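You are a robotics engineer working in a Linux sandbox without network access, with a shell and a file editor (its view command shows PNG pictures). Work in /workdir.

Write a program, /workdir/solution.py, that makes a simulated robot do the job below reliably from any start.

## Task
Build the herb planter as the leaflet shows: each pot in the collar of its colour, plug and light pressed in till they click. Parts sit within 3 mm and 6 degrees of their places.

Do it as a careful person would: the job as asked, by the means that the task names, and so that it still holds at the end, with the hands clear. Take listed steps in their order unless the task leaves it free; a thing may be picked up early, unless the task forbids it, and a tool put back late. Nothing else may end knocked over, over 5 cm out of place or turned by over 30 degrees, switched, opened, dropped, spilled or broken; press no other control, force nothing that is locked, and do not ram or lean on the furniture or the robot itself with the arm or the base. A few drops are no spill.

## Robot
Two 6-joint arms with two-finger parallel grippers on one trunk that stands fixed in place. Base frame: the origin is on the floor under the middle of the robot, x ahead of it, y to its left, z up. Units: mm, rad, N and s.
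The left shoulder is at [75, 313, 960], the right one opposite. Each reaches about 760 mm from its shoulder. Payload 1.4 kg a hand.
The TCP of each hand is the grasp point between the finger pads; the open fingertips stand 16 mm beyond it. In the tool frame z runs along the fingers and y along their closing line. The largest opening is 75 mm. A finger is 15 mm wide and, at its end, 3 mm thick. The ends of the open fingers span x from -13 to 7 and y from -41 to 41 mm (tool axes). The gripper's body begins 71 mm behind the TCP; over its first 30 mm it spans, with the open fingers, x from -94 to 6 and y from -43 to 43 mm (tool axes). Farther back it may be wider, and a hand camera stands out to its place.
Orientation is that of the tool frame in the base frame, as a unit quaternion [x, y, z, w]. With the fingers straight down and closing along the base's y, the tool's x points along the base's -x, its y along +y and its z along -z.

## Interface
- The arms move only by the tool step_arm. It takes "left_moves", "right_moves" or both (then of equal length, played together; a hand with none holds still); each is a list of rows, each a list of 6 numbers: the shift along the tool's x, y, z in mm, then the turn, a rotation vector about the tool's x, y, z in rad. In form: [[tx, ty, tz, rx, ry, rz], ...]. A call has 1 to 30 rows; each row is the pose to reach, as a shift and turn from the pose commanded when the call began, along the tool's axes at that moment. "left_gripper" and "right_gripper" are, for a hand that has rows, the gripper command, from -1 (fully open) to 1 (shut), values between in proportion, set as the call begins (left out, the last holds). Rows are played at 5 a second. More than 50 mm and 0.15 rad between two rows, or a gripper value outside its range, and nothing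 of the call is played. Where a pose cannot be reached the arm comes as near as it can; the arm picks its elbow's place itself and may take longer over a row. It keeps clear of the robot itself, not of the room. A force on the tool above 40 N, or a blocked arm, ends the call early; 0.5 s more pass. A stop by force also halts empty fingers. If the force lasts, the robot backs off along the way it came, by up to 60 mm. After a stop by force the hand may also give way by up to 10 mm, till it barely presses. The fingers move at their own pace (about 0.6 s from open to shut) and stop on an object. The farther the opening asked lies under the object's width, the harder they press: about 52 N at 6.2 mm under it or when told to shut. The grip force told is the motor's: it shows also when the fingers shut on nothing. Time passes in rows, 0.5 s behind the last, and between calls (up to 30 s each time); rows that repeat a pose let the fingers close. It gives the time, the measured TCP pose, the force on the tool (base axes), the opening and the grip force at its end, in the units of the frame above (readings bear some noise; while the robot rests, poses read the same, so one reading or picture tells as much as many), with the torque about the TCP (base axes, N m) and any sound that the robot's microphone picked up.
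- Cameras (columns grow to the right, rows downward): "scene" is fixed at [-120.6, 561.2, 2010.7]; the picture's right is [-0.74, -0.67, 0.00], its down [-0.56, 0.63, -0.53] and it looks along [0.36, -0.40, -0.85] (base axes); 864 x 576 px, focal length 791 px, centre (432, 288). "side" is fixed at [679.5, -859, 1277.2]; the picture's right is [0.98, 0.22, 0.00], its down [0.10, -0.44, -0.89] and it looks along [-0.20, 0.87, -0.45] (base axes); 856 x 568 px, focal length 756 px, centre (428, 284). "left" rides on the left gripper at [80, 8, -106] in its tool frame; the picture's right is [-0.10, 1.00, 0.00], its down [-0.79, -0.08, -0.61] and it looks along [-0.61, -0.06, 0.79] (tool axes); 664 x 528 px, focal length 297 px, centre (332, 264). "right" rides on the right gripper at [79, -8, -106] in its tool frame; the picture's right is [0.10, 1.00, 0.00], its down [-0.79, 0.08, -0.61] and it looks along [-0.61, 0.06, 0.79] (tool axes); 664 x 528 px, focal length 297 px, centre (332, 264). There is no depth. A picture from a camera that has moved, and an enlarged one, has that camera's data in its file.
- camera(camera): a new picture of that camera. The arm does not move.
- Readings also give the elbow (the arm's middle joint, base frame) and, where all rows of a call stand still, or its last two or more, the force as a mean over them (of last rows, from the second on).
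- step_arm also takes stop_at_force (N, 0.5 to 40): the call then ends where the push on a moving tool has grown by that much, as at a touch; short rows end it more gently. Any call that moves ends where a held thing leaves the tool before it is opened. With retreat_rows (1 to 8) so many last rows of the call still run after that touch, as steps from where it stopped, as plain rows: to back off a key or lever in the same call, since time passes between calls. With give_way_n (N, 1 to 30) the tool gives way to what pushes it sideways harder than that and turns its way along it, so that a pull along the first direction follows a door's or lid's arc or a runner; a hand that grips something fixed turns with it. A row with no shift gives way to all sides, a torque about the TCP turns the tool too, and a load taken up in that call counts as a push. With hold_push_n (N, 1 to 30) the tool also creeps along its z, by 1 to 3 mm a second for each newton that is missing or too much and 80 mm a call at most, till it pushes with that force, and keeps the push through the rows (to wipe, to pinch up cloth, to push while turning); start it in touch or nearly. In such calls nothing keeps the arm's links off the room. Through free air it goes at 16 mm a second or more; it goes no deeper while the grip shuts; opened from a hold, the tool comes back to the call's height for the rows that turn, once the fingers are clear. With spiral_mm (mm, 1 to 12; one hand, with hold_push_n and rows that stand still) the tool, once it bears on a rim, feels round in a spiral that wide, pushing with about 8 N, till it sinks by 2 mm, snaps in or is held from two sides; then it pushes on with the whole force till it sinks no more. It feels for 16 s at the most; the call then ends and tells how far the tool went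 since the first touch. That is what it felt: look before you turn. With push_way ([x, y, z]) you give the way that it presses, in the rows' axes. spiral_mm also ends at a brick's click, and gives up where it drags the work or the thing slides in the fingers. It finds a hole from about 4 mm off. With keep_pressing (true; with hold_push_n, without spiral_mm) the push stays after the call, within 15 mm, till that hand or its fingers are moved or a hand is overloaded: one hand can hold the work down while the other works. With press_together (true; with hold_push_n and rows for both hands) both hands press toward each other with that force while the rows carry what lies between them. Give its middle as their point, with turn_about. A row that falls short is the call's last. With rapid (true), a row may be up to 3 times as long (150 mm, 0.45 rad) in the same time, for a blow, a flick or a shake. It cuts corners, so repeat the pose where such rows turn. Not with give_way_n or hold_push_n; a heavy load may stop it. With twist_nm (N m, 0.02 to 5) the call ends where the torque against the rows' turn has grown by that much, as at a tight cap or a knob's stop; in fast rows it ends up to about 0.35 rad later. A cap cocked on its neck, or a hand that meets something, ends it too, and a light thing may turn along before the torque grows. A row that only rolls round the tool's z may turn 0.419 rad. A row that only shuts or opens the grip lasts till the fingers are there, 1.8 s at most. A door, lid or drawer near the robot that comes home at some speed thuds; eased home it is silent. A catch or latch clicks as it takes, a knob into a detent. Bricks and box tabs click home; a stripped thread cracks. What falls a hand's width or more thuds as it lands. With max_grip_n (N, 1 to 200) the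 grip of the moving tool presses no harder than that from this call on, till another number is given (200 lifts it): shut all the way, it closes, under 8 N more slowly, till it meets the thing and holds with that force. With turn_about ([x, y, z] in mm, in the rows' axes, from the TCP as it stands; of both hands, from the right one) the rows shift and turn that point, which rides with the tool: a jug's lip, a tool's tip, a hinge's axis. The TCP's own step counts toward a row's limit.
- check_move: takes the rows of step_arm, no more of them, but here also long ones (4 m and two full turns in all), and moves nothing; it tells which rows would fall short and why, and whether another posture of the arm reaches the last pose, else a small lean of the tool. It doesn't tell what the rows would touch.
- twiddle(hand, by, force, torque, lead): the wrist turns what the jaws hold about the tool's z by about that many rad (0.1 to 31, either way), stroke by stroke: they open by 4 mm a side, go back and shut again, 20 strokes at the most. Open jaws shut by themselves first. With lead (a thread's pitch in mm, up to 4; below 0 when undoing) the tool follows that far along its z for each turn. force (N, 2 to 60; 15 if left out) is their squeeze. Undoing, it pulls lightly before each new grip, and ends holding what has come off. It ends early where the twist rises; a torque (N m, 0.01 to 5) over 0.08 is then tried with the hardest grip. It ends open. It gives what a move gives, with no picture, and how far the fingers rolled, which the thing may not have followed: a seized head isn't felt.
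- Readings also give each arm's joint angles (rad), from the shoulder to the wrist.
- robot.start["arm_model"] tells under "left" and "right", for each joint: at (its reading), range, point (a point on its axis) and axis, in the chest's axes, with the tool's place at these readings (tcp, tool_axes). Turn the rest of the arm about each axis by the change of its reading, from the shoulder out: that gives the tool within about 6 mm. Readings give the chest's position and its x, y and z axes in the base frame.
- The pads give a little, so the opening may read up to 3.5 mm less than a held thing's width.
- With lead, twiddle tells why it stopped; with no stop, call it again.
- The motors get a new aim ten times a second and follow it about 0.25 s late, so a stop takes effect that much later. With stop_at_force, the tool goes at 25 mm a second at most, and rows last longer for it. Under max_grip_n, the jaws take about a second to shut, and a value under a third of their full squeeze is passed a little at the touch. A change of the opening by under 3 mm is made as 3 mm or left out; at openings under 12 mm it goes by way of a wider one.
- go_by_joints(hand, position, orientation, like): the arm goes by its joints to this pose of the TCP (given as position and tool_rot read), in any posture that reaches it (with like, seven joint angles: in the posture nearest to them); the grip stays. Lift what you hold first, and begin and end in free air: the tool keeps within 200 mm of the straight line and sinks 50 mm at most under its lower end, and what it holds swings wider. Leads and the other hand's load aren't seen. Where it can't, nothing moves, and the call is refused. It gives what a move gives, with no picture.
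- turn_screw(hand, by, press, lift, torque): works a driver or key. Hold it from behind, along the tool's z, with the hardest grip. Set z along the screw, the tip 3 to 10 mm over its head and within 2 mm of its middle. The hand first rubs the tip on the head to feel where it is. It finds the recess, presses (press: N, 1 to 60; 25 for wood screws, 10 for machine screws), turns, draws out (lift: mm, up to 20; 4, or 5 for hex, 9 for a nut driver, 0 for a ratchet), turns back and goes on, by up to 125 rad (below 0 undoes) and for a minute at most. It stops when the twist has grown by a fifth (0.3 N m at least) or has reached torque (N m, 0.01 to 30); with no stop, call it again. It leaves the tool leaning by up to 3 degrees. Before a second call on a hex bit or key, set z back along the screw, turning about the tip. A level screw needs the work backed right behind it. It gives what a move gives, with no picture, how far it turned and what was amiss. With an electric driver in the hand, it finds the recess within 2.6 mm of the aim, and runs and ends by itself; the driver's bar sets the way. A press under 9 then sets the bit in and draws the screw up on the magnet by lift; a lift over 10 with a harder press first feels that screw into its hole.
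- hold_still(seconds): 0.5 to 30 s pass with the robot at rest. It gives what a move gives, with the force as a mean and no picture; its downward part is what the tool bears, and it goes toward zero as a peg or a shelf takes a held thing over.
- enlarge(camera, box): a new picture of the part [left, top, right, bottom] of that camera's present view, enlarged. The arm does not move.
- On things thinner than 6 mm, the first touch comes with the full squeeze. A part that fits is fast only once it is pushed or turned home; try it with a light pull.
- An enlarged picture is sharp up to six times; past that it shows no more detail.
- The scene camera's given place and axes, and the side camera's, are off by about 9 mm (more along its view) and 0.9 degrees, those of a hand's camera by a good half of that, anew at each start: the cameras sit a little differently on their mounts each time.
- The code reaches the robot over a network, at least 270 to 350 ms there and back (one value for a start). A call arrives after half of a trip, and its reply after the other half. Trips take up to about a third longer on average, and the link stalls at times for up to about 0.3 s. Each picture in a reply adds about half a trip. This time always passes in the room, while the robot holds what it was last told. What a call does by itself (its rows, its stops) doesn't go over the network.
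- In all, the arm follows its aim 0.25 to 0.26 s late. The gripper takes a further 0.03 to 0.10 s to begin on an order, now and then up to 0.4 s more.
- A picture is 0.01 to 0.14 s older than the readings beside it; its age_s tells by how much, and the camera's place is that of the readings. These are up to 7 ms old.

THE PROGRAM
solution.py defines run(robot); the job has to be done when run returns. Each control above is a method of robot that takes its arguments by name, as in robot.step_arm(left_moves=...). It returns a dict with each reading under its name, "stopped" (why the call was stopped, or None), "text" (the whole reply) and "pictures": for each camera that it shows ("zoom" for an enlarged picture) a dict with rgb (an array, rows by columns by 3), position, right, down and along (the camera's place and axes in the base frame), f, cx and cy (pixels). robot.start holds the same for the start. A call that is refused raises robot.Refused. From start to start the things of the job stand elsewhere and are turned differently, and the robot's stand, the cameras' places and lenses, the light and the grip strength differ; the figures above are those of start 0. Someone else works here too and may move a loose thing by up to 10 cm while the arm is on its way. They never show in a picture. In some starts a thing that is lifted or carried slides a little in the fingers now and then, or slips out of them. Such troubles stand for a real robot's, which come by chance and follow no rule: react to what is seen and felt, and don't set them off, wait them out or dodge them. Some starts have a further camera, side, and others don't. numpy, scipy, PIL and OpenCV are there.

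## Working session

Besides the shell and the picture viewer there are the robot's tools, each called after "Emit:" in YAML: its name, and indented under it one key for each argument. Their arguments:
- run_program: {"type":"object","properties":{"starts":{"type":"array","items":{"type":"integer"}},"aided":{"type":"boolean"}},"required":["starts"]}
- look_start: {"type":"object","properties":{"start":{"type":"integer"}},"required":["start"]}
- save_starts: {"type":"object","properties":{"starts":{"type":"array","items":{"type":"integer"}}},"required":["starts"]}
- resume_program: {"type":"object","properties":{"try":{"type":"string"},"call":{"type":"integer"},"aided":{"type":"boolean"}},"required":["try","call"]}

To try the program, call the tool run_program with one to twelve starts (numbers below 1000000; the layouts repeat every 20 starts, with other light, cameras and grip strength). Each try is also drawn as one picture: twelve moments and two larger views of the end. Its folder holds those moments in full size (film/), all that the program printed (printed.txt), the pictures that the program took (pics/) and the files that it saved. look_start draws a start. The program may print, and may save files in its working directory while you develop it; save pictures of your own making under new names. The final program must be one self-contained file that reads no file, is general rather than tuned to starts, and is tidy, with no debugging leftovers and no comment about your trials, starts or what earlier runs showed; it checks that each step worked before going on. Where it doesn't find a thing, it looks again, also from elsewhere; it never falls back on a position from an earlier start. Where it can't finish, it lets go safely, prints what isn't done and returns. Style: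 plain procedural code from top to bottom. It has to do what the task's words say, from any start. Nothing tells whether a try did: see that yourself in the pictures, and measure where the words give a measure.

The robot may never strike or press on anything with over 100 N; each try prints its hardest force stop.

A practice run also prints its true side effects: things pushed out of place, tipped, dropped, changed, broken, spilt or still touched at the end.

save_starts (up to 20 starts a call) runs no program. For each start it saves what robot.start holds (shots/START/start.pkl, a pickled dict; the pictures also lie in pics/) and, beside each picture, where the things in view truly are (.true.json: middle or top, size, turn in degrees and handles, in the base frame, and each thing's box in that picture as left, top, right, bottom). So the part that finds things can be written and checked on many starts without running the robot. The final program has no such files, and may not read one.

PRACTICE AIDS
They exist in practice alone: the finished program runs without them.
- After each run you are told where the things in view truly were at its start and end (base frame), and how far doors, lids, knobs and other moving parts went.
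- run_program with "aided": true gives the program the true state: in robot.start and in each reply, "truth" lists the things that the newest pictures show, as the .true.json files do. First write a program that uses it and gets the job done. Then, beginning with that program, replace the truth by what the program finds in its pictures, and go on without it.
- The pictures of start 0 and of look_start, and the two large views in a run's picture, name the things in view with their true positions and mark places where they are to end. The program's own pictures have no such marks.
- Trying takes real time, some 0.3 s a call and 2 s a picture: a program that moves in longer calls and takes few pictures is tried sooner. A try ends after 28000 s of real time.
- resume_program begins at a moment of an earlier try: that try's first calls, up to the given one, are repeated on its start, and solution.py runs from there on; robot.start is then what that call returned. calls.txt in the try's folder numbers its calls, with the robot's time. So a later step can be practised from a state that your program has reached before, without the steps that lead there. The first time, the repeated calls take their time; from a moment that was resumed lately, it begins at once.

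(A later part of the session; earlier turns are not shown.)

```bash
cd /workdir; cmp solution.py runs/053_start143/solution.py && echo "same file as ran"; grep -n -i "open(\|pickle\|sys\.\|truth\|debug\|trial\|todo\b" solution.py; grep -n "print(" solution.py; python - <<'E'
import numpy as np
# true end middles (x, y): deck, basil, thyme, chive, parsley, gauge, plug, light
E={132:[(578,-71),(579,55),(579,-11),(579,-76),(578,-141),(599,-203),(558,-204),(603,-70)],
133:[(579,-70),(580,55),(580,-10),(580,-76),(579,-141),(600,-203),(559,-203),(605,-70)],
134:[(578,-70),(578,55),(578,-11),(578,-76),(579,-141),(599,-203),(558,-203),(604,-70)],
135:[(580,-70),(580,55),(580,-11),(580,-75),(581,-141),(602,-203),(560,-203),(605,-70)],
136:[(580,-69),(580,56),(580,-10),(581,-74),(580,-140),(601,-202),(560,-202),(604,-70)],
137:[(578,-71),(580,54),(579,-11),(579,-76),(578,-141),(598,-204),(557,-204),(604,-71)],
138:[(580,-69),(579,56),(580,-10),(580,-74),(581,-139),(602,-201),(561,-202),(605,-70)],
139:[(580,-70),(580,55),(579,-10),(580,-75),(580,-140),(600,-203),(559,-203),(604,-70)],
140:[(578,-70),(578,55),(578,-10),(579,-75),(579,-140),(599,-203),(558,-203),(604,-70)],
141:[(580,-69),(579,56),(579,-10),(580,-74),(580,-140),(601,-202),(560,-203),(605,-70)],
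142:[(579,-70),(579,55),(580,-10),(580,-75),(580,-140),(600,-203),(560,-203),(604,-70)],
143:[(580,-70),(579,55),(580,-10),(580,-76),(580,-140),(601,-203),(560,-203),(605,-69)]}
N=np.array([(580,-70),(580,55),(580,-10),(580,-75),(580,-140),(600,-203),(560,-203),(605,-70)])
for s,v in E.items():
    d=np.array(v)-N; n=lambda a:np.linalg.norm(a,axis=-1)
    print(s,'deck %.1f light %.1f | parts from their deck holes %.1f | from nominal base places %.1f'%(n(d[0]),n(d[7]),n(d[1:7]-d[0]).max(),n(d).max()))
E
```

```text
same file as ran
1560:        print("Trouble:", trouble)
1592:            print("Trouble:", trouble)
1600:    print("Not done: " + ", ".join(to_do) if to_do else "The planter is built.")
132 deck 2.2 light 2.0 | parts from their deck holes 1.4 | from nominal base places 2.2
133 deck 1.0 light 0.0 | parts from their deck holes 1.4 | from nominal base places 1.4
134 deck 2.0 light 1.0 | parts from their deck holes 1.4 | from nominal base places 2.2
135 deck 0.0 light 0.0 | parts from their deck holes 2.0 | from nominal base places 2.0
136 deck 1.0 light 1.0 | parts from their deck holes 1.0 | from nominal base places 1.4
137 deck 2.2 light 1.4 | parts from their deck holes 2.0 | from nominal base places 3.2
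138 deck 1.0 light 0.0 | parts from their deck holes 2.2 | from nominal base places 2.8
139 deck 0.0 light 1.0 | parts from their deck holes 1.0 | from nominal base places 1.0
140 deck 2.0 light 1.0 | parts from their deck holes 1.0 | from nominal base places 2.0
141 deck 1.0 light 0.0 | parts from their deck holes 1.4 | from nominal base places 1.4
142 deck 1.0 light 1.0 | parts from their deck holes 1.0 | from nominal base places 1.0
143 deck 0.0 light 1.0 | parts from their deck holes 1.0 | from nominal base places 1.0
```

View /workdir/runs/053_start132/film.png

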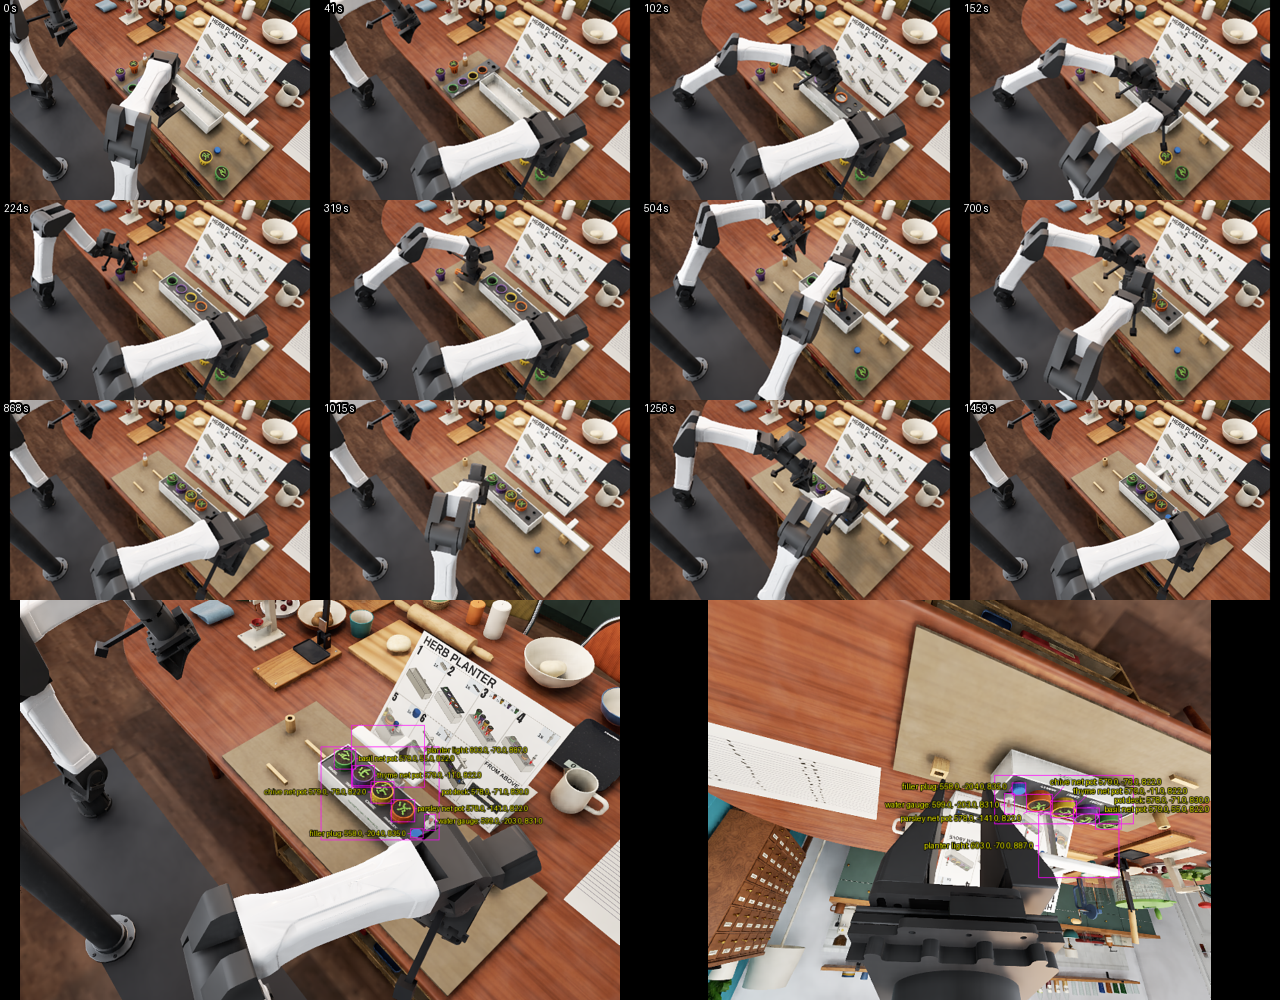

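View /workdir/runs/053_start140/film.png

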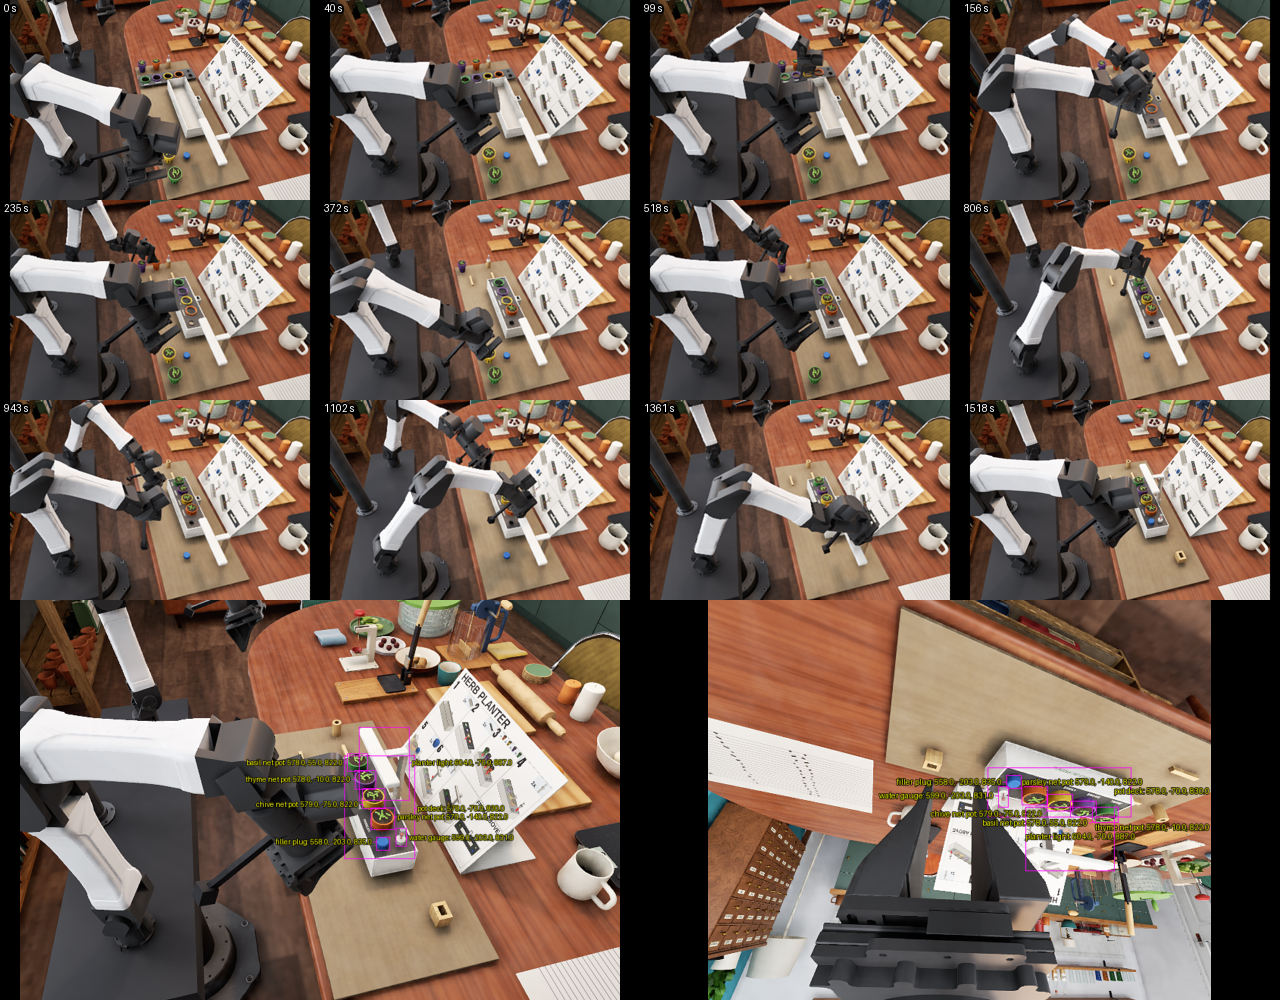

